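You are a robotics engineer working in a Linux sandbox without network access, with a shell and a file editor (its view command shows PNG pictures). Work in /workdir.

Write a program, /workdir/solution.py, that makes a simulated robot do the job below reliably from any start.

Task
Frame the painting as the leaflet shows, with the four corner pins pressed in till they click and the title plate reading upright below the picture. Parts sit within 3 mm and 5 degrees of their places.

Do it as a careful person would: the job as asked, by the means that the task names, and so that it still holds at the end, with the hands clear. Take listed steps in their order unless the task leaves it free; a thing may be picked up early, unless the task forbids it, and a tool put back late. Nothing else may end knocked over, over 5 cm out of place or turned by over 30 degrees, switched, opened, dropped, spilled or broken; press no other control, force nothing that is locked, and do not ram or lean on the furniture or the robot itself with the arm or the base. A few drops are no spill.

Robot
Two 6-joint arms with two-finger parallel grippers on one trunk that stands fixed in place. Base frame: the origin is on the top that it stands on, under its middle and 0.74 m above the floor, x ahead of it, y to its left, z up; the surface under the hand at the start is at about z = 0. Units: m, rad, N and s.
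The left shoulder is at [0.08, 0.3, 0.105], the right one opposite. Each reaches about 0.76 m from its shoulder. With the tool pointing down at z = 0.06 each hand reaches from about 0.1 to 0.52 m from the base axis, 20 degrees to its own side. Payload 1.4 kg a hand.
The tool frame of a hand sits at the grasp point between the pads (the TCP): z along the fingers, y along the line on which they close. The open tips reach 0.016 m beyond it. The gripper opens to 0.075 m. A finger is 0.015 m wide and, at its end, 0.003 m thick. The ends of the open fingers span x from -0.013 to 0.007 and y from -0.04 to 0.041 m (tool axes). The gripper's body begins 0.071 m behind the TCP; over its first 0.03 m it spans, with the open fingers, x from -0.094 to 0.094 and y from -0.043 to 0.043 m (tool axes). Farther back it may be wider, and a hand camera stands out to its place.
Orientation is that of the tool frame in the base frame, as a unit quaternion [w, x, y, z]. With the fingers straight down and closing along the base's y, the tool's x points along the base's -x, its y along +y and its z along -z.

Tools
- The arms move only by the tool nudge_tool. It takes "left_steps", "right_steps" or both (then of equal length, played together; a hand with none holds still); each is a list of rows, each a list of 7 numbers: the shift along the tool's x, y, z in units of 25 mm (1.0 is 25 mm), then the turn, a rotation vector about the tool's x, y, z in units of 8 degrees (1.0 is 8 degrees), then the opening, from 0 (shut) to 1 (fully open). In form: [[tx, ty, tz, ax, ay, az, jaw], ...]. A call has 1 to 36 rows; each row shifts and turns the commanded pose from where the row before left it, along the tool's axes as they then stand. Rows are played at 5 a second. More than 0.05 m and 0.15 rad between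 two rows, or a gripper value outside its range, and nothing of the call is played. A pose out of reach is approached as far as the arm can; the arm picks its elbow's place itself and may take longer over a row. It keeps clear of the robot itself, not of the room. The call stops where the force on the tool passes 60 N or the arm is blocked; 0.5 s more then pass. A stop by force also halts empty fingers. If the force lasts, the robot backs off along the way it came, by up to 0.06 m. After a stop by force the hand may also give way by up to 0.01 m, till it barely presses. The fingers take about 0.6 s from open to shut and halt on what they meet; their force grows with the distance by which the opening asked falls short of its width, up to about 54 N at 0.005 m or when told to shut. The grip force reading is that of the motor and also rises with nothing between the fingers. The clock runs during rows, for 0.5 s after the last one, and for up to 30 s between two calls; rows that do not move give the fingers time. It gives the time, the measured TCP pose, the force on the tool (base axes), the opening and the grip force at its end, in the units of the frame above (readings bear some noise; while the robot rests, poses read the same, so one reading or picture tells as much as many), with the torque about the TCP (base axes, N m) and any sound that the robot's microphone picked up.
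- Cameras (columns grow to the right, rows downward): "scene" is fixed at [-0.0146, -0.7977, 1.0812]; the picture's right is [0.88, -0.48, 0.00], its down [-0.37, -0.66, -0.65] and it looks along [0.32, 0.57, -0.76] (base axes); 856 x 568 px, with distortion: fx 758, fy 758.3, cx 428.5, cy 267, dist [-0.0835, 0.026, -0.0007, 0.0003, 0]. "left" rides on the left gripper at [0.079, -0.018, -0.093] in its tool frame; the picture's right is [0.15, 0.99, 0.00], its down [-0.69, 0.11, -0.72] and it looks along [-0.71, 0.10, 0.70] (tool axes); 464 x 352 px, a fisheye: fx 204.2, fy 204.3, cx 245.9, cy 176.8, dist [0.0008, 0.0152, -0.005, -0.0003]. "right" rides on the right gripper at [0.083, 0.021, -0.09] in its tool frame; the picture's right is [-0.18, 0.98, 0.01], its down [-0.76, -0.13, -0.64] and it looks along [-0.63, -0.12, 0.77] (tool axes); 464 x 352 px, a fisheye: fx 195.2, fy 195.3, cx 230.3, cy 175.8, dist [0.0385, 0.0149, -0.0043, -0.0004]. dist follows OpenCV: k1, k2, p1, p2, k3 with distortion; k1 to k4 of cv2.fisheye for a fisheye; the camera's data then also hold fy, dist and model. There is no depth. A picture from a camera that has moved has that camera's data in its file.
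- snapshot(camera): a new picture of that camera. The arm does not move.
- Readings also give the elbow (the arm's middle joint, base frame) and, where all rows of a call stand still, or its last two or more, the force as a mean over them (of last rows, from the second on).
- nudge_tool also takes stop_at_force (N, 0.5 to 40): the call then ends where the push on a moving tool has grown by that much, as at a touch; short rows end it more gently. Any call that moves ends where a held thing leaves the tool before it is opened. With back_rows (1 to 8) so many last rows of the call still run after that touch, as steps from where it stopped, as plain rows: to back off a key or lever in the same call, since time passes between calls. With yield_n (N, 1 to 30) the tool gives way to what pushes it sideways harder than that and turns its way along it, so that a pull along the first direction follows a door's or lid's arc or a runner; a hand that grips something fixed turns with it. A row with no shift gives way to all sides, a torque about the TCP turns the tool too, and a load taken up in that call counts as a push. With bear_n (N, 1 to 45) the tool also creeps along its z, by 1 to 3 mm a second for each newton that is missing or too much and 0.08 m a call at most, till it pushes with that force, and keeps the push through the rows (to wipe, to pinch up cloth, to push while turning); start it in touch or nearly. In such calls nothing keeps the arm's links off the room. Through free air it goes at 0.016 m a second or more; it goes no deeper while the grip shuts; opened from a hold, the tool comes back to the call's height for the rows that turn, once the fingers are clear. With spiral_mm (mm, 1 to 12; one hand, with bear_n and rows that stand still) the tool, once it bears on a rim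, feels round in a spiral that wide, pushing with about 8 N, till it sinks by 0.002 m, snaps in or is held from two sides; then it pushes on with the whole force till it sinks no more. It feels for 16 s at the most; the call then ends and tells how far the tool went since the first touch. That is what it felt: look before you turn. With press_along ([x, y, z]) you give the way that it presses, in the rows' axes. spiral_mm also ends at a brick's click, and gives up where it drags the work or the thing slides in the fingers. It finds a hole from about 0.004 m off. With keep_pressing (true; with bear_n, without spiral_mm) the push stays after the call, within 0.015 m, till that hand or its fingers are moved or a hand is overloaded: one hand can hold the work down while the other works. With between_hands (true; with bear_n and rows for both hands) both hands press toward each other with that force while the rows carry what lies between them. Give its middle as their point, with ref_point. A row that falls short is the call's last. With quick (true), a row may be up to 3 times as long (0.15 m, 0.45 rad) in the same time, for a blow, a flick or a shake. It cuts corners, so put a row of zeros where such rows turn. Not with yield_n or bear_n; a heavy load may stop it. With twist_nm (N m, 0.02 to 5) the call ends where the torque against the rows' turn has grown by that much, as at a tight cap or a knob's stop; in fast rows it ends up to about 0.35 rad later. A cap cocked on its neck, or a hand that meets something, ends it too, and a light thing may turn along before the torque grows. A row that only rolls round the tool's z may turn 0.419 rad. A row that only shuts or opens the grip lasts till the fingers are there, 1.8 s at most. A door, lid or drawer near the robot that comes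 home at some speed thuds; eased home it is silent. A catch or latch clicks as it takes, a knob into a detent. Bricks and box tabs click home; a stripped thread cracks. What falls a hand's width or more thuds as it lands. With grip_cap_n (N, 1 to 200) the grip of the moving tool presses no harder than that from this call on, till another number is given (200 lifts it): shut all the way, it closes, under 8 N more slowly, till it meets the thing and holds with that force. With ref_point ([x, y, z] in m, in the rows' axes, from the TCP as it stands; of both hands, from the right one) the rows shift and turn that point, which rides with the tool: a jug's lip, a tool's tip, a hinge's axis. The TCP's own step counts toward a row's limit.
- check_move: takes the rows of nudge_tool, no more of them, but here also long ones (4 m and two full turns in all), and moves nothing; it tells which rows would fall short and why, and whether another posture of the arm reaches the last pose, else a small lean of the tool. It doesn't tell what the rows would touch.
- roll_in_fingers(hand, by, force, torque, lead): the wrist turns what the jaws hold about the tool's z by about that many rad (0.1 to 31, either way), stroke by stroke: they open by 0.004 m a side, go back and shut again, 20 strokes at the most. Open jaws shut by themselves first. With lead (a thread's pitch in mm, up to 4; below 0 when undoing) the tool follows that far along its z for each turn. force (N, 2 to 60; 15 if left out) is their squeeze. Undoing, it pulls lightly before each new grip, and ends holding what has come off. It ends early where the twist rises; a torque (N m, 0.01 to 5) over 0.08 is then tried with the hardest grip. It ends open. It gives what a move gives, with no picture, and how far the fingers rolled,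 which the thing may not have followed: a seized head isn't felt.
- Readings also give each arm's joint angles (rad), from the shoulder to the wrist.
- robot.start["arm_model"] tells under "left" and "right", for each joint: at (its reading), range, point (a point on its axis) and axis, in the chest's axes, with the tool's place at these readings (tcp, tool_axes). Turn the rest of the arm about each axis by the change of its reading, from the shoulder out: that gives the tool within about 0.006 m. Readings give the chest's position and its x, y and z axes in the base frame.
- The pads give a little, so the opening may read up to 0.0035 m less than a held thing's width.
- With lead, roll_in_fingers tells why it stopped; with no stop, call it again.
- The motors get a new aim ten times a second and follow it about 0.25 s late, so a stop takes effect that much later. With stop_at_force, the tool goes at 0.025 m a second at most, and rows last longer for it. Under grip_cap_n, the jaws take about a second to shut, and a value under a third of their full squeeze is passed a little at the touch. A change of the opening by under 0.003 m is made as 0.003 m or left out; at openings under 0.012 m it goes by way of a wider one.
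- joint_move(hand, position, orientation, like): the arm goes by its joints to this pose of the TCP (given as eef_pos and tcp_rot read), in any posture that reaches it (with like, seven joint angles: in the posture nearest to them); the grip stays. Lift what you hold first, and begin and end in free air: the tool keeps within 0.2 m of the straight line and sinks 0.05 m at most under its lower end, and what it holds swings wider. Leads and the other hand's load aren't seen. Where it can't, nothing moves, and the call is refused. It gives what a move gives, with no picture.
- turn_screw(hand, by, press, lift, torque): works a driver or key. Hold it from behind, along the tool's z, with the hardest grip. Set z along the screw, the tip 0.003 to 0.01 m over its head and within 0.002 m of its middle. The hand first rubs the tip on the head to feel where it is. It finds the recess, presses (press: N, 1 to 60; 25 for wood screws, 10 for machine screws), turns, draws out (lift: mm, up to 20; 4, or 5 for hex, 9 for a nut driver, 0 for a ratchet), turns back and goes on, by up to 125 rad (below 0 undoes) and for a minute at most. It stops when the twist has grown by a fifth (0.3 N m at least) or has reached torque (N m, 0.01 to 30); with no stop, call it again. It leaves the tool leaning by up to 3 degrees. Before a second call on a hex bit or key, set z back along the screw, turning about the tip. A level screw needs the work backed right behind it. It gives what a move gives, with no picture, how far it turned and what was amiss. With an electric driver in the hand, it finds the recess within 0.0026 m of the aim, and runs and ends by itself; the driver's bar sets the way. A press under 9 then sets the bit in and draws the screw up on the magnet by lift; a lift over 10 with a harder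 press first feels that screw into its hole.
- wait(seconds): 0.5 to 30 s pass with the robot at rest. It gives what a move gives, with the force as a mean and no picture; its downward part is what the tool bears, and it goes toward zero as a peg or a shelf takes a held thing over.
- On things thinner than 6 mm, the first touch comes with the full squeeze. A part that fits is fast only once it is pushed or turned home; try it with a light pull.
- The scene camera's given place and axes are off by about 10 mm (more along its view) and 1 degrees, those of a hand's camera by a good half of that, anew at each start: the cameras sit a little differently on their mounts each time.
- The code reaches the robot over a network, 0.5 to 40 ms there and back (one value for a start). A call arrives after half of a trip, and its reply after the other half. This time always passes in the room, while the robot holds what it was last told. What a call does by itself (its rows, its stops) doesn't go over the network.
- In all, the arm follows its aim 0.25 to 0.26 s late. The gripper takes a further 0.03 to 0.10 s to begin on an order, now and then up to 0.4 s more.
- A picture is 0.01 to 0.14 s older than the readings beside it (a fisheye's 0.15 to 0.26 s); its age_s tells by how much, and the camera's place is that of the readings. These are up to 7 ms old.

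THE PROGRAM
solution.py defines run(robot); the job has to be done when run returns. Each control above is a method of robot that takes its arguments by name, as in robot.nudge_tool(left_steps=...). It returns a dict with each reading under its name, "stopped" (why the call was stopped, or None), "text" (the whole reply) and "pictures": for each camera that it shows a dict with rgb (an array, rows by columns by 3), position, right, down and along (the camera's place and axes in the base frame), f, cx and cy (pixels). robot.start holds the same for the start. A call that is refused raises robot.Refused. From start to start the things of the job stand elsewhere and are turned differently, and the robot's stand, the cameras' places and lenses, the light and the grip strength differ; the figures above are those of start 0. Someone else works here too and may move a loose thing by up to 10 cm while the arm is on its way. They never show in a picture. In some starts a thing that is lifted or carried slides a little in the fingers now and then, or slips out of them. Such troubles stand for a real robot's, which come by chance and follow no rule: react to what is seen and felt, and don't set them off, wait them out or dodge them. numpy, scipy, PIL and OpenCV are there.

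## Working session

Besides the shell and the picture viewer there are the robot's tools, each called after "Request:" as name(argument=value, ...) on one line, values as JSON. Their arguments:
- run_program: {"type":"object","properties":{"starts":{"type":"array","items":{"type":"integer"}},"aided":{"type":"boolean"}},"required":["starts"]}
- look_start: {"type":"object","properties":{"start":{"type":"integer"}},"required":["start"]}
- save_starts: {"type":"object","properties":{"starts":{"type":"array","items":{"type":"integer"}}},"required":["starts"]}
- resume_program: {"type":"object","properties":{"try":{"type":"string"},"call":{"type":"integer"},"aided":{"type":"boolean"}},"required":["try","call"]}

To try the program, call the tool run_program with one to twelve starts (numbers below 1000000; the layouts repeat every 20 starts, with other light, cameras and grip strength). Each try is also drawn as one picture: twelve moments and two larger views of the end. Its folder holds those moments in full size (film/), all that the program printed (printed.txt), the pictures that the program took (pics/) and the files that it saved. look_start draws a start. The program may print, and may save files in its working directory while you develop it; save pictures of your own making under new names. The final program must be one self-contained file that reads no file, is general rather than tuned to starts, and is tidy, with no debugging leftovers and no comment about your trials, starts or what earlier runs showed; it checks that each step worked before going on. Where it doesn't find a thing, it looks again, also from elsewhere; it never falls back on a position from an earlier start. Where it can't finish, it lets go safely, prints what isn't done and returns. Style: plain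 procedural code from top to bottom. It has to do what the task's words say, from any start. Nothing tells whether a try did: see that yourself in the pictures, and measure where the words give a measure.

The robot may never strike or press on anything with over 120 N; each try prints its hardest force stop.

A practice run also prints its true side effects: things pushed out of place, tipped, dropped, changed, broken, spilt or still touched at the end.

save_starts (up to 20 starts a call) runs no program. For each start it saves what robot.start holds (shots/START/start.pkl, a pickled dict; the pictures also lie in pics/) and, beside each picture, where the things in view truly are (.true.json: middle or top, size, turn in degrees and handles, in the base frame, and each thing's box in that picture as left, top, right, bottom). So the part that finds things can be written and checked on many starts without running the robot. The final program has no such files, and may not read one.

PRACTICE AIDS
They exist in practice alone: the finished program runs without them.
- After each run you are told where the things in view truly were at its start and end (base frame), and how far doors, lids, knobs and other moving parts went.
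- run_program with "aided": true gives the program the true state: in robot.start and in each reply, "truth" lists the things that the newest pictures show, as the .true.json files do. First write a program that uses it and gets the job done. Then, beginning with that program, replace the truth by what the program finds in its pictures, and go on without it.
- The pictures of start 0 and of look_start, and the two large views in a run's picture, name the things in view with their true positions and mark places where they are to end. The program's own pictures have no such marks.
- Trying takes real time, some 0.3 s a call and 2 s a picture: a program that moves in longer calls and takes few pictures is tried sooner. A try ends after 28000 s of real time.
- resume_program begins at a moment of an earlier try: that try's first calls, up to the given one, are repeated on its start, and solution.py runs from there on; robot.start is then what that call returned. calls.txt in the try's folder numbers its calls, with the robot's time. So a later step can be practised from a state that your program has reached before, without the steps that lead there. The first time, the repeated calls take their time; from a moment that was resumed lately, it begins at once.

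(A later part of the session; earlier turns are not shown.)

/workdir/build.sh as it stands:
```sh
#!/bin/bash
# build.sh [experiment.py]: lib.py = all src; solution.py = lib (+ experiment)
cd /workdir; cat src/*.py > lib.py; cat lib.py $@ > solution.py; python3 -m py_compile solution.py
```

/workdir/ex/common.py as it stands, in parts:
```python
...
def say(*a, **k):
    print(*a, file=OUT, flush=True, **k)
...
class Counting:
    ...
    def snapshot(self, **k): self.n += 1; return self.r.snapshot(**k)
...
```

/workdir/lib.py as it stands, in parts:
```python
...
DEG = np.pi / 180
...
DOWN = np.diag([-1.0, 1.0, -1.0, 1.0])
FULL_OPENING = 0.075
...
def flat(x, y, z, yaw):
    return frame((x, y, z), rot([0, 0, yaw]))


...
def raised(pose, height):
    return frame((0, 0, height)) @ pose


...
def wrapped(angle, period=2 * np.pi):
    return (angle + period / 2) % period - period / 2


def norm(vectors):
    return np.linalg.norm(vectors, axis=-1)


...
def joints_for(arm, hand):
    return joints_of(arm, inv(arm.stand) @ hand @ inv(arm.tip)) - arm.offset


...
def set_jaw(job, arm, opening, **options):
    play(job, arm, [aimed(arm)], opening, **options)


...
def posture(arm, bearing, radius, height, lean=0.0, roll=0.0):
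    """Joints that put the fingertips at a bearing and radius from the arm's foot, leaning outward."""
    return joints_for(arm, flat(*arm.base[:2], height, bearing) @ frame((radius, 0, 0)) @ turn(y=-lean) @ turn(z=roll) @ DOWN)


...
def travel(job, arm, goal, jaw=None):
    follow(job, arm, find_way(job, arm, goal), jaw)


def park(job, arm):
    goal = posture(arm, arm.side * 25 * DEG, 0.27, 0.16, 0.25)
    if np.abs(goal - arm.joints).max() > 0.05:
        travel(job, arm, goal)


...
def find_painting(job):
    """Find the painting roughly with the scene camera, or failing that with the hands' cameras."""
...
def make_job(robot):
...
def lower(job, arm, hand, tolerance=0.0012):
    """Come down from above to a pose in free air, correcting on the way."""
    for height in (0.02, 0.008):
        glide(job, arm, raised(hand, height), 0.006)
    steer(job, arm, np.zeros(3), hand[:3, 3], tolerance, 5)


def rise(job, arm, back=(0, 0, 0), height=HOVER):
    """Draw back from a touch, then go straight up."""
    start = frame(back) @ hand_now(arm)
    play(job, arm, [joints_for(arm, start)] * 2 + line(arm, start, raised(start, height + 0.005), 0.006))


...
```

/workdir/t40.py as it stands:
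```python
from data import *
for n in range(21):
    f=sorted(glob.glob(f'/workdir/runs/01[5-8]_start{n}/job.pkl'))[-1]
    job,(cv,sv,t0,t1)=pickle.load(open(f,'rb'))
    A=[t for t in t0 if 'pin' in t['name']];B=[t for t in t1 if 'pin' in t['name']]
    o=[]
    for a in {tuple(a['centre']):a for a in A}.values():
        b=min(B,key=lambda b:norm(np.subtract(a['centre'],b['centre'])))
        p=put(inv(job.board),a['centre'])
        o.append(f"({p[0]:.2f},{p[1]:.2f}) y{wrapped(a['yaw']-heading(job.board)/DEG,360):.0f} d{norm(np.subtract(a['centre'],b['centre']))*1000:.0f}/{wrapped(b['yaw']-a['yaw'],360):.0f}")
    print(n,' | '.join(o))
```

```bash
cd /workdir && sed -i 's/job.board/job.painting/g' t40.py && python3 t40.py; ls runs/045_start28 | head -80 | tr '\n' ' '; cat runs/045_start28/printed.txt | head
```

```text
0 (0.26,0.19) y-96 d37/0 | (0.43,-0.09) y52 d0/0 | (0.40,0.14) y-97 d0/0 | (0.42,0.05) y-82 d0/0
1 (0.32,0.10) y176 d0/0 | (0.29,-0.03) y24 d0/0 | (0.39,0.12) y-173 d0/0 | (0.41,-0.05) y-91 d0/0
2 (0.40,-0.13) y-124 d0/0 | (0.40,0.07) y73 d0/0 | (0.31,0.09) y-127 d0/0 | (0.36,-0.12) y138 d0/0
3 (0.30,0.03) y93 d0/0 | (0.39,0.04) y-70 d0/0 | (0.44,-0.10) y-161 d0/0 | (0.26,-0.10) y102 d0/0
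4 (0.33,-0.01) y70 d0/0 | (0.43,-0.00) y125 d0/0 | (0.43,-0.15) y-78 d0/0 | (0.41,0.13) y100 d0/0
5 (0.41,-0.00) y112 d0/0 | (0.31,-0.17) y-69 d0/0 | (0.33,-0.06) y45 d0/0
6 (0.50,0.12) y1 d0/0 | (0.41,0.20) y-106 d0/0 | (0.30,0.02) y66 d0/0 | (0.31,-0.05) y102 d0/0
7 (0.24,0.14) y-166 d95/-146 | (0.33,0.19) y48 d0/0 | (0.42,0.17) y-115 d0/0 | (0.44,0.13) y158 d0/0
8 (0.41,-0.08) y46 d0/0 | (0.16,0.07) y106 d0/0 | (0.24,-0.17) y144 d0/0 | (0.46,0.07) y19 d2/0
9 (0.40,0.01) y17 d4/89 | (0.37,-0.13) y-11 d14/89 | (0.39,0.22) y87 d43/0 | (0.18,-0.12) y-2 d16/90
10 (0.31,0.08) y20 d0/0 | (0.05,-0.17) y90 d0/0 | (0.10,-0.23) y-91 d0/0 | (0.43,-0.09) y41 d0/0
11 (0.43,0.07) y128 d0/0 | (0.22,-0.01) y140 d0/0 | (0.19,0.11) y108 d42/0 | (0.43,-0.02) y-80 d0/0
12 (0.30,-0.15) y-174 d0/0 | (0.40,-0.10) y82 d0/0 | (0.37,-0.15) y-118 d0/0 | (0.17,-0.06) y-4 d0/0
13 (0.38,0.16) y-74 d78/132 | (0.43,-0.08) y-109 d0/0 | (0.37,-0.13) y-128 d0/0 | (0.32,0.11) y58 d0/0
14 (0.26,-0.05) y-160 d0/0 | (0.33,-0.13) y43 d0/0 | (0.40,0.08) y-0 d194/-160 | (0.27,-0.16) y-20 d0/0
15 (0.17,0.12) y-92 d0/0 | (0.24,0.16) y100 d0/0 | (0.41,0.05) y-58 d0/0 | (0.21,-0.16) y-45 d0/0
16 (0.30,-0.16) y49 d0/0 | (0.18,0.11) y10 d0/0 | (0.40,0.20) y-85 d1/0 | (0.41,-0.13) y68 d0/0
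17 (0.34,-0.16) y-162 d0/0 | (0.38,0.12) y100 d0/0 | (0.43,-0.07) y173 d0/0 | (0.41,0.07) y67 d0/0
18 (0.34,-0.18) y-79 d0/0 | (0.22,0.04) y32 d0/0 | (0.06,0.14) y165 d0/0 | (0.41,-0.12) y-37 d0/0
19 (0.11,-0.14) y-32 d165/-88 | (0.20,-0.01) y-120 d0/0 | (0.42,-0.17) y-152 d0/0 | (0.19,0.09) y64 d97/176
20 (0.26,0.22) y84 d35/0 | (0.43,-0.09) y52 d0/0 | (0.40,0.14) y83 d0/0 | (0.42,0.06) y-127 d0/0
calls.txt film film.png k001_again.pkl k002_again.pkl k003_hand.pkl k004_again.pkl k005_again.pkl k006_again.pkl k007_again.pkl k008_hand.pkl k009_rail.pkl k010_again.pkl k011_again.pkl k012_hand.pkl k013_rail.pkl k014_again.pkl k015_again.pkl k016_hand.pkl k017_rail.pkl k018_rail.pkl k019_again.pkl k020_again.pkl k021_hand.pkl k022_rail.pkl k023_again.pkl k024_again.pkl k025_again.pkl k026_again.pkl k027_again.pkl k028_again.pkl k029_again.pkl m120.pkl m151.pkl m196.pkl m229.pkl m262.pkl m43.pkl m65.pkl m84.pkl m90.pkl out.txt pics printed.txt solution.py 
```

```bash
cd /workdir && cat src/50_painting.py | sed -n 1,146p
```

```text
# ---------------------------------------------------------------- the painting as a landmark

TEXEL = 0.0005


def canvas_outline(scale, kind):
    """The raised canvas against its mount and, for an exact fit, the mount's four holes."""
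    def outline_for(eye):
        rows = []
        for a, b in zip(SIGNS, SIGNS[1:] + SIGNS[:1]):
            out = np.r_[np.add(a, b) / 2, 0]
            a, b = np.r_[a * CANVAS, 0] * scale, np.r_[b * CANVAS, 0] * scale
            top = UP * CANVAS_TOP * scale * ((eye - a) @ out < 0)
            rows.append(edge(a + top, b + top, out, kind))
        if kind == ANY_STEP:
            rows += [rim(np.r_[sign * CORNER, 0] * scale, HOLE_RADIUS * scale, count=24) for sign in SIGNS]
        return np.vstack(rows)
    return outline_for


def spot_painting(view, guess, scale, span, turns):
    """Search round a guess for sky over grass inside a brown border. Returns the pose and the likeness."""
    cell = 0.004
    x, y, _ = np.moveaxis(grid(MOUNT * scale + 0.012, cell) / scale, -1, 0)
    pattern = np.zeros(x.shape + (2,), np.float32) + np.float32([0.12, 0.3])
    pattern[(abs(x) < MOUNT[0]) & (abs(y) < MOUNT[1])] = (0.3, 0.3)
    inside = (abs(x) < CANVAS[0]) & (abs(y) < CANVAS[1])
    pattern[inside] = (-0.1, -0.12)
    pattern[inside & (y < -0.018)] = (-0.15, 0.7)
    weights = np.float32([1, 0.4])
    places, best = grid(MOUNT * scale + 0.012 + span, cell), (-1.0, guess)
    for angle in turns:
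        plane = guess @ turn(z=angle)
        seen = sample(hues(blur(view.log, 1)), pixels(view, put(plane, places)))
        _, score, _, (column, row) = cv2.minMaxLoc(cv2.matchTemplate(seen * weights, pattern * weights, cv2.TM_CCOEFF_NORMED))
        if score > best[0]:
            best = score, plane @ frame(places[row + x.shape[0] // 2, column + x.shape[1] // 2])
    return best[1], best[0]


def painting_by_edges(job, view, guess):
    """The painting's pose as one view has it, or None."""
    leeway = np.r_[[0.02] * 3, [4 * DEG] * 3]
    pose, _ = fit([view], guess, canvas_outline(job.scale, WARMER), leeway, (14, 9, 5, 3))
    pose, share = fit([view], pose, canvas_outline(job.scale, ANY_STEP), leeway, (2, 1.5))
    return pose if share > 0.6 else None


def find_painting(job):
    """Find the painting roughly with the scene camera, or failing that with the hands' cameras."""
    for name in ("scene", "left", "right", "scene"):
        view = look(job, name)
        pose, likeness = spot_painting(view, flat(0.38, 0, 0.01, -np.pi / 2), job.scale, np.array([0.45, 0.2]), np.arange(-30, 31, 3) * DEG)
        pose = painting_by_edges(job, view, pose) if likeness > 0.35 else None
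        if pose is not None:
            middle = put(frame((0, 0, 0.01)), on_plane(view, pixels(view, pose[:3, 3]), frame((0, 0, 0.01))))
            job.painting = job.board = flat(*middle, heading(pose))
            return
        for arm in job.arms:
            park(job, arm)
    raise Trouble("the painting was not found")


def detail(grey):
    """Fine structure with shading and exposure taken out, as bytes."""
    band = blur(grey, 0.7) - blur(grey, 4)
    return np.uint8(np.clip(128 + 45 * band / np.sqrt(blur(band * band, 6) + 0.02 ** 2), 0, 255))


def grey(view):
    return view.log @ np.float32([0.5, 0.4, 0.1])


def learn_canvas(job, views):
    """Merge views whose poses are known into a picture of the canvas, and pick spots on it to track."""
    places = grid(CANVAS, TEXEL) + UP * CANVAS_TOP
    points = put(job.painting, places * job.scale)
    total, weights = 0.0, 1e-12
    for view in views:
        at = pixels(view, points)
        clear = sample(blur(cv2.erode(view.clear, np.ones((25, 25)), borderValue=0), 4), at)
        weight = clear * ((view.pose[2, 3] - points[..., 2]) / norm(points - view.pose[:3, 3]) ** 2) ** 4
        total, weights = total + weight * sample(grey(view), at), weights + weight
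    job.canvas = np.float32(total / weights)
    inner = np.uint8((np.abs(places[..., :2]) < CANVAS - 0.007).all(-1))
    spots = cv2.goodFeaturesToTrack(blur(job.canvas, 1), 450, 0.002, 9, mask=inner, blockSize=11)[:, 0].astype(int)
    job.spots = places[spots[:, 1], spots[:, 0]]


def follow_spots(job, view, levels):
    """Find the canvas's spots in a view, starting from where its pose puts them. Returns points and pixels."""
    height, width = view.clear.shape
    coarse = np.stack(np.meshgrid(np.arange(0.5, width, 2), np.arange(0.5, height, 2)), -1)
    place = on_plane(view, coarse, job.painting @ frame(UP * CANVAS_TOP * job.scale))[..., :2] / job.scale
    texel = cv2.resize(np.float32((place + CANVAS) / TEXEL), (2 * width, 2 * height))
    drawn = cv2.resize(cv2.remap(job.canvas, texel, None, cv2.INTER_LINEAR, borderMode=cv2.BORDER_REPLICATE), (width, height), interpolation=cv2.INTER_AREA)
    shown = view.clear * np.uint8((np.abs(cv2.resize(place, (width, height))) < CANVAS - 0.002).all(-1))
    pair = [detail(np.where(shown, image, blur(image * shown, 5) / (blur(shown, 5) + 1e-6))) for image in (drawn, grey(view))]
    points = put(job.painting, job.spots * job.scale)
    points = points[sample(cv2.erode(shown, np.ones((7, 7))), pixels(view, points)) > 0]
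    if len(points) == 0:
        return points, np.zeros((0, 2))
    found, status, error = cv2.calcOpticalFlowPyrLK(*pair, np.float32(pixels(view, points))[:, None], None, winSize=(11, 11), maxLevel=levels)
    good = (status.ravel() > 0) & (error.ravel() < 20)
    return points[good], found[good, 0]


def anchor(job, view):
    """Correct a view's pose by the canvas in it. Tells whether enough of the canvas was seen."""
    first = view.pose
    pivot = frame() if view.arm is None else inv(view.arm.mount)
    for levels in (2, 0):
        points, found = follow_spots(job, view, levels)

        def residuals(change):
            camera = nudged(first @ pivot, change) @ inv(pivot)
            return (project(view.picture, put(inv(camera), points)) - found).ravel() / 0.3, change / np.r_[[0.0015] * 3, [0.3 * DEG] * 3]

        change, _ = solve(residuals, 6)
        view.agree = (norm(residuals(change)[0].reshape(-1, 2)) < 1.5).sum()
        if view.agree < 25:
            view.pose = first
            return False
        view.pose = nudged(first @ pivot, change) @ inv(pivot)
    return True




def follow_painting(job, view):
    """Put the painting, and all that sits on it, where the view's hand finds it. Tells whether it was seen."""
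    reckoned = view.pose
    if not anchor(job, view):
        guess, likeness = spot_painting(view, job.painting, job.scale, 0.11, np.arange(-20, 21, 2) * DEG)
        pose = painting_by_edges(job, view, guess) if likeness > 0.35 else None
        view.pose = reckoned if pose is None else job.painting @ inv(pose) @ reckoned
        if pose is None or not anchor(job, view):
            view.pose = reckoned
            return False
    seen, felt = (camera @ inv(view.arm.mount) for camera in (view.pose, reckoned))
    change = flat(*felt[:3, 3], heading(felt @ inv(seen))) @ frame(-seen[:3, 3])
    job.painting, view.pose = change @ job.painting, change @ view.pose
    for part in job.parts:
        if part.seat is not None:
            part.pose = change @ part.pose
    return True
```

View /workdir/start0/pics/000_scene.png

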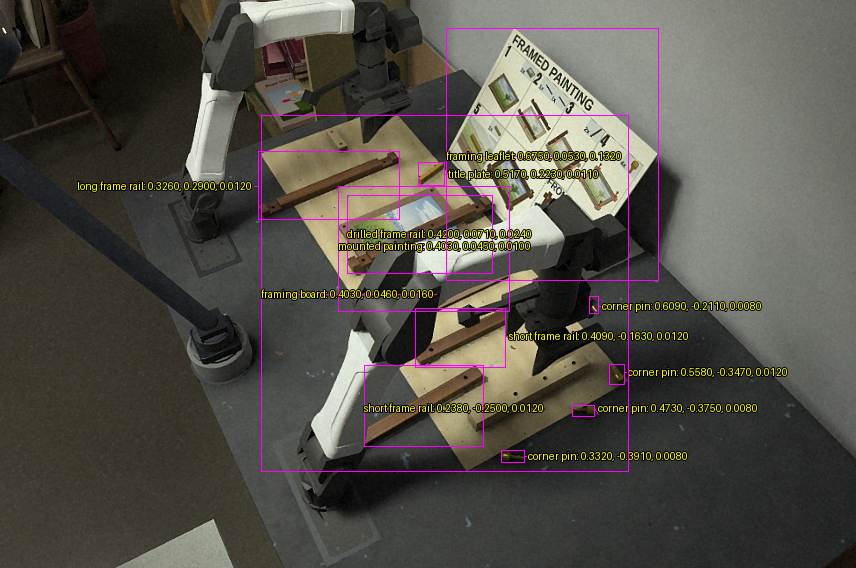

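```bash
cd /workdir && cat > solution.py <<'E'
import numpy as np, time
def run(robot):
    f=open("out.txt","w")
    for i in range(14):
        T=robot.snapshot(camera="scene")["truth"]
        r=robot.wait(seconds=30)
        print(round(r["time_s"]), [(round(t["centre"][0]*1000),round(t["centre"][1]*1000),round(t["centre"][2]*1000),round(t["yaw"]),t["tilt"]) for t in T if "pin" in t["name"]], file=f, flush=True)
E
```

```text
(no output)
```

Request:
run_program(starts=[26,28,14,7], aided=true)

```text
start 26: the program ran to its end; ended at 427 s after 28 calls; force stops 0; side effects: none; picture: runs/046_start26/film.png
truly, at the start (base frame, m): drilled frame rail middle [0.353, 0.298, 0.004], turned 5.0 degrees; long frame rail middle [0.376, 0.23, 0.004], turned -168.0 degrees; short frame rail middle [0.309, -0.257, 0.004], turned 1.0 degrees; short frame rail middle [0.276, -0.416, 0.004], turned -113.0 degrees; title plate middle [0.297, 0.347, 0.004], turned 167.0 degrees; corner pin middle [0.596, -0.479, 0.0], turned -82.0 degrees; corner pin middle [0.625, -0.367, 0.0], turned 177.0 degrees; corner pin middle [0.441, -0.318, 0.004], turned -18.0 degrees; corner pin middle [0.391, -0.331, 0.004], turned 18.0 degrees; mounted painting middle [0.394, -0.005, 0.002], turned -84.0 degrees; framing board middle [0.394, -0.005, 0.008], turned -84.0 degrees; framing leaflet middle [0.657, 0.023, 0.119], turned -84.0 degrees
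truly, at the end (base frame, m): drilled frame rail middle [0.353, 0.298, 0.004], turned 5.0 degrees; long frame rail middle [0.376, 0.23, 0.004], turned -168.0 degrees; short frame rail middle [0.309, -0.257, 0.004], turned 1.0 degrees; short frame rail middle [0.276, -0.416, 0.004], turned -113.0 degrees; title plate middle [0.297, 0.347, 0.004], turned 167.0 degrees; corner pin middle [0.808, -0.45, 0.0], turned -81.0 degrees; corner pin middle [0.632, -0.2, 0.0], turned 177.0 degrees; corner pin middle [0.429, -0.332, 0.003], turned 162.0 degrees; corner pin middle [0.391, -0.336, 0.003], turned 18.0 degrees; mounted painting middle [0.394, -0.005, 0.002], turned -84.0 degrees; framing board middle [0.394, -0.005, 0.008], turned -84.0 degrees; framing leaflet middle [0.657, 0.023, 0.119], turned -84.0 degrees

start 28: the program ran to its end; ended at 428 s after 28 calls; force stops 0; side effects: none; picture: runs/046_start28/film.png
truly, at the start (base frame, m): drilled frame rail middle [0.438, 0.261, 0.007], turned 166.0 degrees; long frame rail middle [0.42, 0.204, 0.007], turned 174.0 degrees; short frame rail middle [0.379, -0.212, 0.007], turned 174.0 degrees; short frame rail middle [0.404, -0.303, 0.007], turned -177.0 degrees; title plate middle [0.505, 0.346, 0.006], turned 128.0 degrees; corner pin middle [0.282, -0.404, 0.006], turned 31.0 degrees; corner pin middle [0.456, -0.176, 0.006], turned 91.0 degrees; corner pin middle [0.207, -0.232, 0.003], turned 48.0 degrees; corner pin middle [0.421, -0.476, 0.003], turned -72.0 degrees; framing board middle [0.399, -0.009, 0.011], turned -96.0 degrees; mounted painting middle [0.399, -0.009, 0.005], turned -96.0 degrees; framing leaflet middle [0.661, -0.035, 0.119], turned -96.0 degrees
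truly, at the end (base frame, m): drilled frame rail middle [0.438, 0.261, 0.007], turned 166.0 degrees; long frame rail middle [0.42, 0.204, 0.007], turned 174.0 degrees; short frame rail middle [0.379, -0.212, 0.007], turned 174.0 degrees; short frame rail middle [0.404, -0.303, 0.007], turned -177.0 degrees; title plate middle [0.505, 0.346, 0.006], turned 128.0 degrees; corner pin middle [0.282, -0.404, 0.006], turned 31.0 degrees; corner pin middle [0.456, -0.176, 0.006], turned 91.0 degrees; corner pin middle [0.207, -0.232, 0.003], turned 48.0 degrees; corner pin middle [-0.113, -0.658, 0.003], turned -73.0 degrees; framing board middle [0.399, -0.009, 0.011], turned -96.0 degrees; mounted painting middle [0.399, -0.009, 0.005], turned -96.0 degrees; framing leaflet middle [0.661, -0.035, 0.119], turned -96.0 degrees

start 14: the program ran to its end; ended at 428 s after 28 calls; force stops 0; side effects: none; picture: runs/046_start14/film.png
truly, at the start (base frame, m): drilled frame rail middle [0.33, 0.34, 0.009], turned 179.0 degrees; long frame rail middle [0.407, 0.446, 0.009], turned -5.0 degrees; short frame rail middle [0.365, -0.059, 0.009], turned 175.0 degrees; short frame rail middle [0.41, -0.16, 0.009], turned 1.0 degrees; title plate middle [0.502, 0.485, 0.008], turned -175.0 degrees; corner pin middle [0.312, -0.097, 0.008], turned 105.0 degrees; corner pin middle [0.224, -0.16, 0.008], turned -52.0 degrees; corner pin middle [0.429, -0.252, 0.008], turned -95.0 degrees; corner pin middle [0.203, -0.106, 0.008], turned -115.0 degrees; mounted painting middle [0.383, 0.155, 0.006], turned -95.0 degrees; framing board middle [0.383, 0.155, 0.013], turned -95.0 degrees; framing leaflet middle [0.646, 0.133, 0.127], turned -95.0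 degrees
truly, at the end (base frame, m): drilled frame rail middle [0.33, 0.34, 0.009], turned 179.0 degrees; long frame rail middle [0.407, 0.446, 0.009], turned -5.0 degrees; short frame rail middle [0.365, -0.059, 0.009], turned 175.0 degrees; short frame rail middle [0.41, -0.16, 0.009], turned 1.0 degrees; title plate middle [0.502, 0.485, 0.008], turned -175.0 degrees; corner pin middle [0.312, -0.097, 0.008], turned 105.0 degrees; corner pin middle [0.224, -0.16, 0.008], turned -52.0 degrees; corner pin middle [0.429, -0.252, 0.008], turned -95.0 degrees; corner pin middle [0.203, -0.106, 0.008], turned -115.0 degrees; mounted painting middle [0.383, 0.155, 0.006], turned -95.0 degrees; framing board middle [0.383, 0.155, 0.013], turned -95.0 degrees; framing leaflet middle [0.646, 0.133, 0.127], turned -95.0 degrees

start 7: the program ran to its end; ended at 428 s after 28 calls; force stops 0; side effects: none; picture: runs/046_start7/film.png
truly, at the start (base frame, m): drilled frame rail middle [0.28, 0.37, 0.01], turned -2.0 degrees; long frame rail middle [0.29, 0.299, 0.01], turned 9.0 degrees; short frame rail middle [0.247, -0.155, 0.01], turned -170.0 degrees; short frame rail middle [0.321, -0.224, 0.01], turned -174.0 degrees; title plate middle [0.319, 0.476, 0.01], turned 31.0 degrees; corner pin middle [0.467, -0.171, 0.009], turned 108.0 degrees; corner pin middle [0.514, -0.254, 0.006], turned -38.0 degrees; corner pin middle [0.507, -0.341, 0.006], turned 159.0 degrees; corner pin middle [0.467, -0.368, 0.006], turned 72.0 degrees; framing leaflet middle [0.565, 0.081, 0.122], turned -86.0 degrees; mounted painting middle [0.303, 0.062, 0.008], turned -86.0 degrees; framing board middle [0.303, 0.062, 0.014], turned -86.0 degrees
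truly, at the end (base frame, m): drilled frame rail middle [0.28, 0.37, 0.01], turned -2.0 degrees; long frame rail middle [0.29, 0.299, 0.01], turned 9.0 degrees; short frame rail middle [0.247, -0.155, 0.01], turned -170.0 degrees; short frame rail middle [0.321, -0.224, 0.01], turned -174.0 degrees; title plate middle [0.319, 0.476, 0.01], turned 31.0 degrees; corner pin middle [0.467, -0.171, 0.009], turned 108.0 degrees; corner pin middle [0.514, -0.254, 0.006], turned -38.0 degrees; corner pin middle [0.507, -0.341, 0.006], turned 159.0 degrees; corner pin middle [0.467, -0.368, 0.006], turned 72.0 degrees; framing leaflet middle [0.565, 0.081, 0.122], turned -86.0 degrees; mounted painting middle [0.303, 0.062, 0.008], turned -86.0 degrees; framing board middle [0.303, 0.062, 0.014], turned -86.0 degrees
```

```bash
cd /workdir; for n in 26 28 14 7; do echo == $n; cat runs/046_start$n/out.txt | awk 'NR%2==1'; done
```

```text
== 26
31 [(596, -479, 0, -82, 90), (625, -367, 0, 177, 90), (441, -318, 4, -18, 90), (391, -331, 4, 18, 90)]
92 [(778, -453, 0, -82, 90), (631, -249, 0, 177, 90), (429, -332, 3, 162, 90), (391, -336, 3, 18, 90)]
153 [(808, -450, 0, -81, 90), (632, -200, 0, 177, 90), (429, -332, 3, 162, 90), (391, -336, 3, 18, 90)]
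214 [(808, -450, 0, -81, 90), (632, -200, 0, 177, 90), (429, -332, 3, 162, 90), (391, -336, 3, 18, 90)]
275 [(808, -450, 0, -81, 90), (632, -200, 0, 177, 90), (429, -332, 3, 162, 90), (391, -336, 3, 18, 90)]
336 [(808, -450, 0, -81, 90), (632, -200, 0, 177, 90), (429, -332, 3, 162, 90), (391, -336, 3, 18, 90)]
397 [(808, -450, 0, -81, 90), (632, -200, 0, 177, 90), (429, -332, 3, 162, 90), (391, -336, 3, 18, 90)]
== 28
31 [(282, -404, 6, 31, 90), (456, -176, 6, 91, 90), (207, -232, 3, 48, 90), (420, -476, 3, -72, 90)]
92 [(282, -404, 6, 31, 90), (456, -176, 6, 91, 90), (207, -232, 3, 48, 90), (303, -513, 3, -72, 90)]
153 [(282, -404, 6, 31, 90), (456, -176, 6, 91, 90), (207, -232, 3, 48, 90), (185, -551, 3, -72, 90)]
214 [(282, -404, 6, 31, 90), (456, -176, 6, 91, 90), (207, -232, 3, 48, 90), (67, -588, 3, -72, 90)]
275 [(282, -404, 6, 31, 90), (456, -176, 6, 91, 90), (207, -232, 3, 48, 90), (-51, -626, 3, -72, 90)]
336 [(282, -404, 6, 31, 90), (456, -176, 6, 91, 90), (207, -232, 3, 48, 90), (-113, -658, 3, -73, 90)]
398 [(282, -404, 6, 31, 90), (456, -176, 6, 91, 90), (207, -232, 3, 48, 90), (-113, -658, 3, -73, 90)]
== 14
31 [(312, -97, 8, 105, 90), (224, -160, 8, -52, 90), (429, -252, 8, -95, 90), (203, -106, 8, -115, 90)]
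92 [(312, -97, 8, 105, 90), (224, -160, 8, -52, 90), (429, -252, 8, -95, 90), (203, -106, 8, -115, 90)]
153 [(312, -97, 8, 105, 90), (224, -160, 8, -52, 90), (429, -252, 8, -95, 90), (203, -106, 8, -115, 90)]
214 [(312, -97, 8, 105, 90), (224, -160, 8, -52, 90), (429, -252, 8, -95, 90), (203, -106, 8, -115, 90)]
275 [(312, -97, 8, 105, 90), (224, -160, 8, -52, 90), (429, -252, 8, -95, 90), (203, -106, 8, -115, 90)]
336 [(312, -97, 8, 105, 90), (224, -160, 8, -52, 90), (429, -252, 8, -95, 90), (203, -106, 8, -115, 90)]
397 [(312, -97, 8, 105, 90), (224, -160, 8, -52, 90), (429, -252, 8, -95, 90), (203, -106, 8, -115, 90)]
== 7
31 [(467, -171, 9, 108, 90), (514, -254, 6, -38, 90), (507, -341, 6, 159, 90), (467, -368, 6, 72, 90)]
92 [(467, -171, 9, 108, 90), (514, -254, 6, -38, 90), (507, -341, 6, 159, 90), (467, -368, 6, 72, 90)]
153 [(467, -171, 9, 108, 90), (514, -254, 6, -38, 90), (507, -341, 6, 159, 90), (467, -368, 6, 72, 90)]
214 [(467, -171, 9, 108, 90), (514, -254, 6, -38, 90), (507, -341, 6, 159, 90), (467, -368, 6, 72, 90)]
275 [(467, -171, 9, 108, 90), (514, -254, 6, -38, 90), (507, -341, 6, 159, 90), (467, -368, 6, 72, 90)]
336 [(467, -171, 9, 108, 90), (514, -254, 6, -38, 90), (507, -341, 6, 159, 90), (467, -368, 6, 72, 90)]
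397 [(467, -171, 9, 108, 90), (514, -254, 6, -38, 90), (507, -341, 6, 159, 90), (467, -368, 6, 72, 90)]
```

```bash
cd /workdir; cat src/55_calibrate.py; grep -E "MARK|TROUBLE" runs/045_start28/out.txt
```

```text
# ---------------------------------------------------------------- getting to know the arms

def study_postures(job, arm, picture, count):
    """Postures, as unlike each other as may be, from which the hand's camera sees most of the canvas."""
    rng = np.random.default_rng(0)
    border = put(job.painting, canvas_outline(job.scale, WARMER)(UP)[:, :3])
    blank = SimpleNamespace(picture=picture, clear=cv2.erode(hand_mask(arm, picture, FULL_OPENING), np.ones((21, 21)), borderValue=0))
    options = []
    for _ in range(2500):
        place = job.painting[:3, 3] + rng.uniform([-0.15, -0.35, 0.08], [0.1, 0.35, 0.17])
        bearing = math.atan2(*(place - arm.base)[1::-1])
        lean, side, roll = rng.uniform([-0.15, -0.5, -1.6], [0.6, 0.5, 1.6])
        hand = flat(*place, bearing) @ turn(y=-lean) @ turn(x=side) @ turn(z=roll) @ DOWN
        joints = joints_for(arm, hand)
        if slack(arm, joints) > 0.08:
            blank.pose = hand @ arm.mount
            options.append((in_sight(blank, border).mean() - 1.5 * norm(blank.pose[:3, 3] - job.painting[:3, 3]), joints))
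    options.sort(key=lambda option: -option[0])
    options = np.array([joints for _, joints in options[:70] if elbow_room(job, arm, joints, FULL_OPENING) > 0.04])
    chosen = [options[0]]
    while len(chosen) < count:
        chosen.append(options[cdist(options * [2, 2, 1, 2, 2, 1], np.multiply(chosen, [2, 2, 1, 2, 2, 1])).min(1).argmax()])
    return sorted(chosen, key=lambda joints: joints[5])


def stand_of(arm, errors):
    """How an arm stands, given its joint offsets and a small shift and tilt. It reads about true at its rest pose."""
    rest = joints_of(arm, frame((0.4, 0.3 * arm.side, 0.13)) @ DOWN)
    shift = (tool_of(arm, rest) - tool_of(arm, rest + errors[:6]))[:3, 3] + errors[6:9]
    return frame(arm.base + shift, rot([*errors[9:11], 0])) @ frame(-arm.base)


def fit_arms(job, views):
    """Fit the arms' errors, the camera mounts and the painting's place and scale to what the views saw of the painting."""
    seen = [inv(job.painting) @ view.pose for view in views]
    leeway = np.r_[np.array([0.5, 0.5, 0.7, 3, 2, 3]) * DEG, [0.002] * 3, [0.3 * DEG] * 2, [0.005] * 3, [0.6 * DEG] * 3]

    def unpack(x):
        return flat(*(job.painting[:3, 3] + x[:3]), heading(job.painting) + x[3]), job.scale + x[4], dict(left=x[5:22], right=x[22:])

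    def camera(painting, scale, local):
        return painting @ frame(local[:3, 3] * scale / job.scale, local[:3, :3])

    def residuals(x):
        painting, scale, own = unpack(x)
        stands = {arm.name: stand_of(arm, own[arm.name]) for arm in job.arms}
        misses = []
        for view, local in zip(views, seen):
            arm, errors = view.arm, own[view.arm.name]
            reckoned = nudged(stands[arm.name] @ tool_of(arm, view.joints + errors[:6]) @ arm.stated_mount, errors[11:])
            off = inv(reckoned) @ camera(painting, scale, local)
            misses.append(np.r_[off[:3, 3] / 0.001, rotvec(off) / (0.25 * DEG)])
        return np.concatenate(misses), np.r_[(painting[2, 3] - 0.012) / 0.01, (scale - 0.97) / 0.03, x[5:] / np.tile(leeway, 2)]

    x, _ = solve(residuals, 39, 6)
    job.misfit = residuals(x)[0].reshape(-1, 6)
    painting, scale, own = unpack(x)
    for view, local in zip(views, seen):
        view.pose = camera(painting, scale, local)
    job.painting, job.board, job.scale = painting, painting, scale
    for arm in job.arms:
        arm.offset, arm.stand = own[arm.name][:6], stand_of(arm, own[arm.name])
        arm.mount = inv(arm.tip) @ nudged(arm.stated_mount, own[arm.name][11:])


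def balance_colours(job, views):
    """From now on, the hands' pictures show the board as grey."""
    board = grid(BOARD * job.scale, 0.005).reshape(-1, 3)
    board = put(job.painting, board[~within(board, MOUNT + 0.01)] + UP * BOARD_TOP)
    for arm in job.arms:
        log = np.vstack([sample(view.log, pixels(view, board))[in_sight(view, board)] for view in views if view.arm is arm])
        arm.cast = np.exp(np.median(log - log.mean(1, keepdims=True), axis=0))


def calibrate(job):
    """Look at the painting from many postures to learn where the hands and their cameras truly are."""
    views = []
    for arm in job.arms:
        park(job, other(job, arm))
        for joints in study_postures(job, arm, arm.lens, 10):
            travel(job, arm, joints, FULL_OPENING)
            view = look(job, arm.name)
            guess, _ = spot_painting(view, job.painting, job.scale, 0.06, np.arange(-10, 11, 2) * DEG)
            pose = painting_by_edges(job, view, guess)
            if pose is not None:
                view.pose = job.painting @ inv(pose) @ view.pose
                views.append(view)
                fit_arms(job, views)
        own = [view for view in views if view.arm is arm]
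        if len(own) < 4:
            raise Trouble(f"the {arm.name} camera could not make out the painting")
    for _ in range(2):
        learn_canvas(job, views)
        for view in views:
            anchor(job, view)
    learn_canvas(job, views)
    fit_arms(job, views)
    balance_colours(job, views)
    return views


def make_job(robot):
    job = SimpleNamespace(robot=robot, arms=[make_arm(robot.start, name) for name in ("left", "right")], holds={}, clicks=0,
                          parts=[make_part(name, kind) for name, kind, count in KIT for _ in range(count)],
                          painting=flat(0.38, 0, 0.01, -np.pi / 2), scale=0.97, dice=np.random.default_rng(0))
    job.board = job.painting
    take_readings(job, robot.start)
    for arm in job.arms:
        arm.lens = robot.start["pictures"][arm.name]
        arm.stated_mount = inv(arm.aim) @ stated_pose(arm.lens)
        arm.mount = inv(arm.tip) @ arm.stated_mount
    return job


=== MARK calibrate call 43 t 83.8 real 67 cpu 9
=== MARK find_all call 65 t 137.8 real 128 cpu 26
=== MARK clear_the_way call 84 t 203.7 real 181 cpu 37
=== MARK sort_long_rails call 90 t 220.4 real 194 cpu 37
=== MARK lay_long_rail call 120 t 284.7 real 252 cpu 47
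=== MARK lay_long_rail call 151 t 345.8 real 303 cpu 50
=== MARK lay_short_rail call 196 t 439.6 real 384 cpu 55
TROUBLE the short rail does not lie as it should
=== MARK lay_short_rail call 229 t 507.1 real 448 cpu 58
=== MARK lay_short_rail call 262 t 605.1 real 517 cpu 79
```

```bash
cd /workdir && ls runs/045_start28/film runs/045_start28/pics | head -40 | tr '\n' ' '; ls runs/045_start28/pics | grep -c scene; head -5 runs/045_start28/calls.txt; grep scene runs/045_start28/calls.txt | cut -c1-60 | tr '\n' ';'
```

```text
runs/045_start28/film: 00_0s.png 01_26s.png 02_54s.png 03_84s.png 04_117s.png 05_180s.png 06_252s.png 07_305s.png 08_366s.png 09_435s.png 10_507s.png 11_605s.png  runs/045_start28/pics: 000_left.json 000_left.png 000_right.json 000_right.png 000_scene.json 000_scene.png 001_scene.json 001_scene.png 005_left.json 005_left.png 007_left.json 007_left.png 010_left.json 010_left.png 012_left.json 012_left.png 015_left.json 015_left.png 017_left.json 017_left.png 020_left.json 020_left.png 022_left.json 022_left.png 025_left.json 14
1 0.1 s snapshot
2 2.8 s nudge_tool
3 9.7 s nudge_tool
4 9.7 s snapshot
5 13.6 s nudge_tool
```

```bash
cd /workdir && cat > ex/roll.py <<'E'
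def main(robot):
    job = make_job(robot); find_painting(job)
    L, R = job.arms
    travel(job, R, posture(R, -1.9, 0.27, 0.16, 0.25)); park(job, L)
    last = {}
    def log(tag, s):
        a = [t["centre"] for t in robot.snapshot(camera="scene")["truth"] if "pin" in t["name"]]
        robot.t = robot.r.wait(seconds=s)["time_s"]
        b = [t["centre"] for t in robot.snapshot(camera="scene")["truth"] if "pin" in t["name"]]
        say(round(robot.t), tag, [(np.round(np.multiply(q, 1000)).astype(int).tolist(), round(min(norm(np.subtract(p, q)) for p in a) * 1000)) for q in b])
    log("idle", 15)
    set_jaw(job, L, 0.0); log("shut", 15); set_jaw(job, L, FULL_OPENING)
    T = [t for t in robot.snapshot(camera="scene")["truth"] if "rail" in t["name"]]
    t = min(T, key=lambda t: norm(np.subtract(t["centre"], (0.35, 0.3, 0))))
    hand = flat(*t["centre"], wrapped(t["yaw"] * DEG, np.pi)) @ DOWN
    travel(job, L, joints_for(L, raised(hand, 0.05)), 0.06); lower(job, L, raised(hand, 0.002), 0.002)
    log("poised", 15)
    set_jaw(job, L, 0.0); say(L.opening); log("grasped", 15)
    rise(job, L); log("lifted", 15); log("lifted", 30)
    lower(job, L, raised(hand, 0.002), 0.002); set_jaw(job, L, 0.05); rise(job, L); log("put", 15); log("put", 30); log("put", 30)
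E
./build.sh ex/common.py ex/roll.py
```

```text
(no output)
```

Request:
run_program(starts=[28,2,4,14], aided=true)

```text
start 28: the program ran to its end; ended at 218 s after 44 calls; force stops 0; side effects: none; picture: runs/047_start28/film.png
truly, at the start (base frame, m): drilled frame rail middle [0.438, 0.261, 0.007], turned 166.0 degrees; long frame rail middle [0.42, 0.204, 0.007], turned 174.0 degrees; short frame rail middle [0.379, -0.212, 0.007], turned 174.0 degrees; short frame rail middle [0.404, -0.303, 0.007], turned -177.0 degrees; title plate middle [0.505, 0.346, 0.006], turned 128.0 degrees; corner pin middle [0.282, -0.404, 0.006], turned 31.0 degrees; corner pin middle [0.456, -0.176, 0.006], turned 91.0 degrees; corner pin middle [0.207, -0.232, 0.003], turned 48.0 degrees; corner pin middle [0.421, -0.476, 0.003], turned -72.0 degrees; framing board middle [0.399, -0.009, 0.011], turned -96.0 degrees; mounted painting middle [0.399, -0.009, 0.005], turned -96.0 degrees; framing leaflet middle [0.661, -0.035, 0.119], turned -96.0 degrees
truly, at the end (base frame, m): drilled frame rail middle [0.438, 0.262, 0.007], turned 169.0 degrees; long frame rail middle [0.42, 0.204, 0.007], turned 174.0 degrees; short frame rail middle [0.379, -0.212, 0.007], turned 174.0 degrees; short frame rail middle [0.404, -0.303, 0.007], turned -177.0 degrees; title plate middle [0.505, 0.346, 0.006], turned 128.0 degrees; corner pin middle [0.265, -0.376, 0.006], turned 31.0 degrees; corner pin middle [0.242, -0.18, 0.006], turned 91.0 degrees; corner pin middle [0.207, -0.232, 0.003], turned 48.0 degrees; corner pin middle [0.0, -0.61, 0.003], turned -72.0 degrees; mounted painting middle [0.399, -0.009, 0.005], turned -96.0 degrees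; framing board middle [0.399, -0.009, 0.011], turned -96.0 degrees; framing leaflet middle [0.661, -0.035, 0.119], turned -96.0 degrees

start 2: the program ran to its end; ended at 218 s after 45 calls; force stops 0; side effects: none; picture: runs/047_start2/film.png
truly, at the start (base frame, m): drilled frame rail middle [0.421, 0.276, 0.012], turned 174.0 degrees; long frame rail middle [0.412, 0.228, 0.012], turned 170.0 degrees; short frame rail middle [0.232, -0.174, 0.012], turned -9.0 degrees; short frame rail middle [0.365, -0.277, 0.012], turned 175.0 degrees; title plate middle [0.316, 0.34, 0.011], turned -10.0 degrees; corner pin middle [0.22, -0.387, 0.011], turned 140.0 degrees; corner pin middle [0.42, -0.403, 0.011], turned -23.0 degrees; corner pin middle [0.445, -0.323, 0.011], turned 137.0 degrees; corner pin middle [0.235, -0.348, 0.011], turned 42.0 degrees; framing board middle [0.392, -0.001, 0.015], turned -96.0 degrees; mounted painting middle [0.392, -0.001, 0.009], turned -96.0 degrees; framing leaflet middle [0.66, -0.031, 0.122], turned -96.0 degrees
truly, at the end (base frame, m): drilled frame rail middle [0.421, 0.276, 0.012], turned 171.0 degrees; long frame rail middle [0.412, 0.228, 0.012], turned 170.0 degrees; short frame rail middle [0.231, -0.174, 0.012], turned -9.0 degrees; short frame rail middle [0.365, -0.277, 0.012], turned 175.0 degrees; title plate middle [0.316, 0.34, 0.011], turned -10.0 degrees; corner pin middle [0.17, -0.479, 0.008], turned -119.0 degrees; corner pin middle [0.415, -0.396, 0.011], turned 67.0 degrees; corner pin middle [0.457, -0.329, 0.011], turned 47.0 degrees; corner pin middle [0.229, -0.348, 0.011], turned 131.0 degrees; mounted painting middle [0.392, -0.001, 0.009], turned -96.0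 degrees; framing board middle [0.392, -0.001, 0.015], turned -96.0 degrees; framing leaflet middle [0.66, -0.031, 0.122], turned -96.0 degrees

start 4: the program ran to its end; ended at 217 s after 44 calls; force stops 0; side effects: none; picture: runs/047_start4/film.png
truly, at the start (base frame, m): drilled frame rail middle [0.346, 0.382, 0.009], turned -179.0 degrees; long frame rail middle [0.274, 0.312, 0.009], turned 2.0 degrees; short frame rail middle [0.316, -0.114, 0.009], turned -179.0 degrees; short frame rail middle [0.506, -0.178, 0.009], turned 19.0 degrees; title plate middle [0.42, 0.47, 0.009], turned 26.0 degrees; corner pin middle [0.367, -0.222, 0.009], turned -17.0 degrees; corner pin middle [0.378, -0.321, 0.005], turned 38.0 degrees; corner pin middle [0.231, -0.335, 0.005], turned -165.0 degrees; corner pin middle [0.506, -0.297, 0.009], turned 13.0 degrees; mounted painting middle [0.355, 0.106, 0.007], turned -87.0 degrees; framing board middle [0.355, 0.106, 0.013], turned -87.0 degrees; framing leaflet middle [0.618, 0.121, 0.122], turned -87.0 degrees
truly, at the end (base frame, m): drilled frame rail middle [0.346, 0.382, 0.009], turned -179.0 degrees; long frame rail middle [0.274, 0.311, 0.009], turned 3.0 degrees; short frame rail middle [0.316, -0.114, 0.009], turned -179.0 degrees; short frame rail middle [0.506, -0.178, 0.009], turned 19.0 degrees; title plate middle [0.42, 0.47, 0.009], turned 26.0 degrees; corner pin middle [0.356, -0.223, 0.009], turned -107.0 degrees; corner pin middle [0.378, -0.321, 0.005], turned 38.0 degrees; corner pin middle [0.231, -0.335, 0.005], turned -165.0 degrees; corner pin middle [0.501, -0.295, 0.009], turned 103.0 degrees; mounted painting middle [0.355, 0.106, 0.007], turned -87.0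 degrees; framing board middle [0.355, 0.106, 0.013], turned -87.0 degrees; framing leaflet middle [0.618, 0.121, 0.122], turned -87.0 degrees

start 14: the program ran to its end; ended at 217 s after 44 calls; force stops 0; side effects: none; picture: runs/047_start14/film.png
truly, at the start (base frame, m): drilled frame rail middle [0.33, 0.34, 0.009], turned 179.0 degrees; long frame rail middle [0.407, 0.446, 0.009], turned -5.0 degrees; short frame rail middle [0.365, -0.059, 0.009], turned 175.0 degrees; short frame rail middle [0.41, -0.16, 0.009], turned 1.0 degrees; title plate middle [0.502, 0.485, 0.008], turned -175.0 degrees; corner pin middle [0.312, -0.097, 0.008], turned 105.0 degrees; corner pin middle [0.224, -0.16, 0.008], turned -52.0 degrees; corner pin middle [0.429, -0.252, 0.008], turned -95.0 degrees; corner pin middle [0.203, -0.106, 0.008], turned -115.0 degrees; mounted painting middle [0.383, 0.155, 0.006], turned -95.0 degrees; framing board middle [0.383, 0.155, 0.013], turned -95.0 degrees; framing leaflet middle [0.646, 0.133, 0.127], turned -95.0 degrees
truly, at the end (base frame, m): drilled frame rail middle [0.33, 0.341, 0.009], turned 177.0 degrees; long frame rail middle [0.407, 0.446, 0.009], turned -5.0 degrees; short frame rail middle [0.365, -0.059, 0.009], turned 175.0 degrees; short frame rail middle [0.41, -0.16, 0.009], turned 1.0 degrees; title plate middle [0.502, 0.485, 0.008], turned -175.0 degrees; corner pin middle [0.317, -0.132, 0.008], turned -165.0 degrees; corner pin middle [0.206, -0.14, 0.008], turned -142.0 degrees; corner pin middle [0.224, -0.062, 0.008], turned -25.0 degrees; mounted painting middle [0.383, 0.155, 0.006], turned -95.0 degrees; framing board middle [0.383, 0.155, 0.013], turned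 -95.0 degrees; framing leaflet middle [0.646, 0.133, 0.127], turned -95.0 degrees
```

```bash
cd /workdir; for n in 28 2 4 14; do echo == $n; cat runs/047_start$n/out.txt; done
```

```text
== 28
24 idle [([282, -404, 6], 0), ([456, -176, 6], 0), ([207, -232, 3], 0), ([374, -491, 3], 32)]
41 shut [([282, -404, 6], 0), ([456, -176, 6], 0), ([207, -232, 3], 0), ([341, -501, 3], 31)]
66 poised [([282, -404, 6], 0), ([456, -176, 6], 0), ([207, -232, 3], 0), ([292, -516, 3], 31)]
0.0212
84 grasped [([266, -378, 6], 29), ([421, -177, 6], 33), ([207, -232, 3], 0), ([259, -527, 3], 32)]
102 lifted [([265, -376, 6], 0), ([382, -178, 6], 33), ([207, -232, 3], 0), ([224, -538, 3], 31)]
133 lifted [([265, -376, 6], 0), ([317, -179, 6], 65), ([207, -232, 3], 0), ([165, -557, 3], 62)]
157 put [([265, -376, 6], 0), ([264, -180, 6], 34), ([207, -232, 3], 0), ([118, -572, 3], 32)]
188 put [([265, -376, 6], 0), ([242, -180, 6], 22), ([207, -232, 3], 0), ([59, -591, 3], 62)]
218 put [([265, -376, 6], 0), ([242, -180, 6], 0), ([207, -232, 3], 0), ([0, -609, 3], 62)]
== 2
24 idle [([220, -387, 11], 0), ([420, -403, 11], 0), ([445, -323, 11], 0), ([235, -348, 11], 0)]
41 shut [([220, -387, 11], 0), ([420, -403, 11], 0), ([445, -323, 11], 0), ([235, -348, 11], 0)]
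67 poised [([220, -387, 11], 0), ([420, -403, 11], 0), ([445, -323, 11], 0), ([235, -348, 11], 0)]
0.0213
84 grasped [([170, -479, 8], 48), ([416, -397, 11], 5), ([455, -327, 11], 9), ([230, -347, 11], 3)]
102 lifted [([170, -479, 8], 0), ([415, -397, 11], 0), ([456, -328, 11], 0), ([229, -347, 11], 0)]
133 lifted [([170, -479, 8], 0), ([415, -397, 11], 0), ([456, -328, 11], 0), ([229, -347, 11], 0)]
156 put [([170, -479, 8], 0), ([415, -396, 11], 0), ([457, -329, 11], 0), ([229, -348, 11], 0)]
187 put [([170, -479, 8], 0), ([415, -396, 11], 0), ([457, -329, 11], 0), ([229, -348, 11], 0)]
218 put [([170, -479, 8], 0), ([415, -396, 11], 0), ([457, -329, 11], 0), ([229, -348, 11], 0)]
== 4
24 idle [([367, -222, 9], 0), ([378, -321, 5], 0), ([231, -335, 5], 0), ([506, -297, 9], 0)]
42 shut [([367, -222, 9], 0), ([378, -321, 5], 0), ([231, -335, 5], 0), ([506, -297, 9], 0)]
66 poised [([367, -222, 9], 0), ([378, -321, 5], 0), ([231, -335, 5], 0), ([506, -297, 9], 0)]
0.0218
83 grasped [([358, -224, 9], 7), ([378, -321, 5], 0), ([231, -335, 5], 0), ([502, -294, 9], 3)]
101 lifted [([357, -223, 9], 0), ([378, -321, 5], 0), ([231, -335, 5], 0), ([501, -295, 9], 0)]
132 lifted [([357, -223, 9], 0), ([378, -321, 5], 0), ([231, -335, 5], 0), ([501, -295, 9], 0)]
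156 put [([356, -223, 9], 0), ([378, -321, 5], 0), ([231, -335, 5], 0), ([501, -295, 9], 0)]
186 put [([356, -223, 9], 0), ([378, -321, 5], 0), ([231, -335, 5], 0), ([501, -295, 9], 0)]
217 put [([356, -223, 9], 0), ([378, -321, 5], 0), ([231, -335, 5], 0), ([501, -295, 9], 0)]
== 14
24 idle [([312, -97, 8], 0), ([224, -160, 8], 0), ([429, -252, 8], 0), ([203, -106, 8], 0)]
41 shut [([312, -97, 8], 0), ([224, -160, 8], 0), ([429, -252, 8], 0), ([203, -106, 8], 0)]
65 poised [([312, -97, 8], 0), ([224, -160, 8], 0), ([429, -252, 8], 0), ([203, -106, 8], 0)]
0.0224
82 grasped [([314, -121, 8], 23), ([210, -143, 8], 21), ([435, -248, 8], 4), ([214, -83, 8], 25)]
101 lifted [([317, -132, 8], 8), ([206, -140, 8], 1), ([433, -248, 8], 2), ([224, -62, 8], 19)]
131 lifted [([317, -132, 8], 0), ([206, -140, 8], 0), ([433, -248, 8], 1), ([224, -62, 8], 0)]
156 put [([317, -132, 8], 0), ([206, -140, 8], 0), ([434, -248, 8], 0), ([224, -62, 8], 0)]
186 put [([317, -132, 8], 0), ([206, -140, 8], 0), ([433, -248, 8], 2), ([224, -62, 8], 0)]
217 put [([317, -132, 8], 0), ([206, -140, 8], 0), ([435, -248, 8], 2), ([224, -62, 8], 0)]
```

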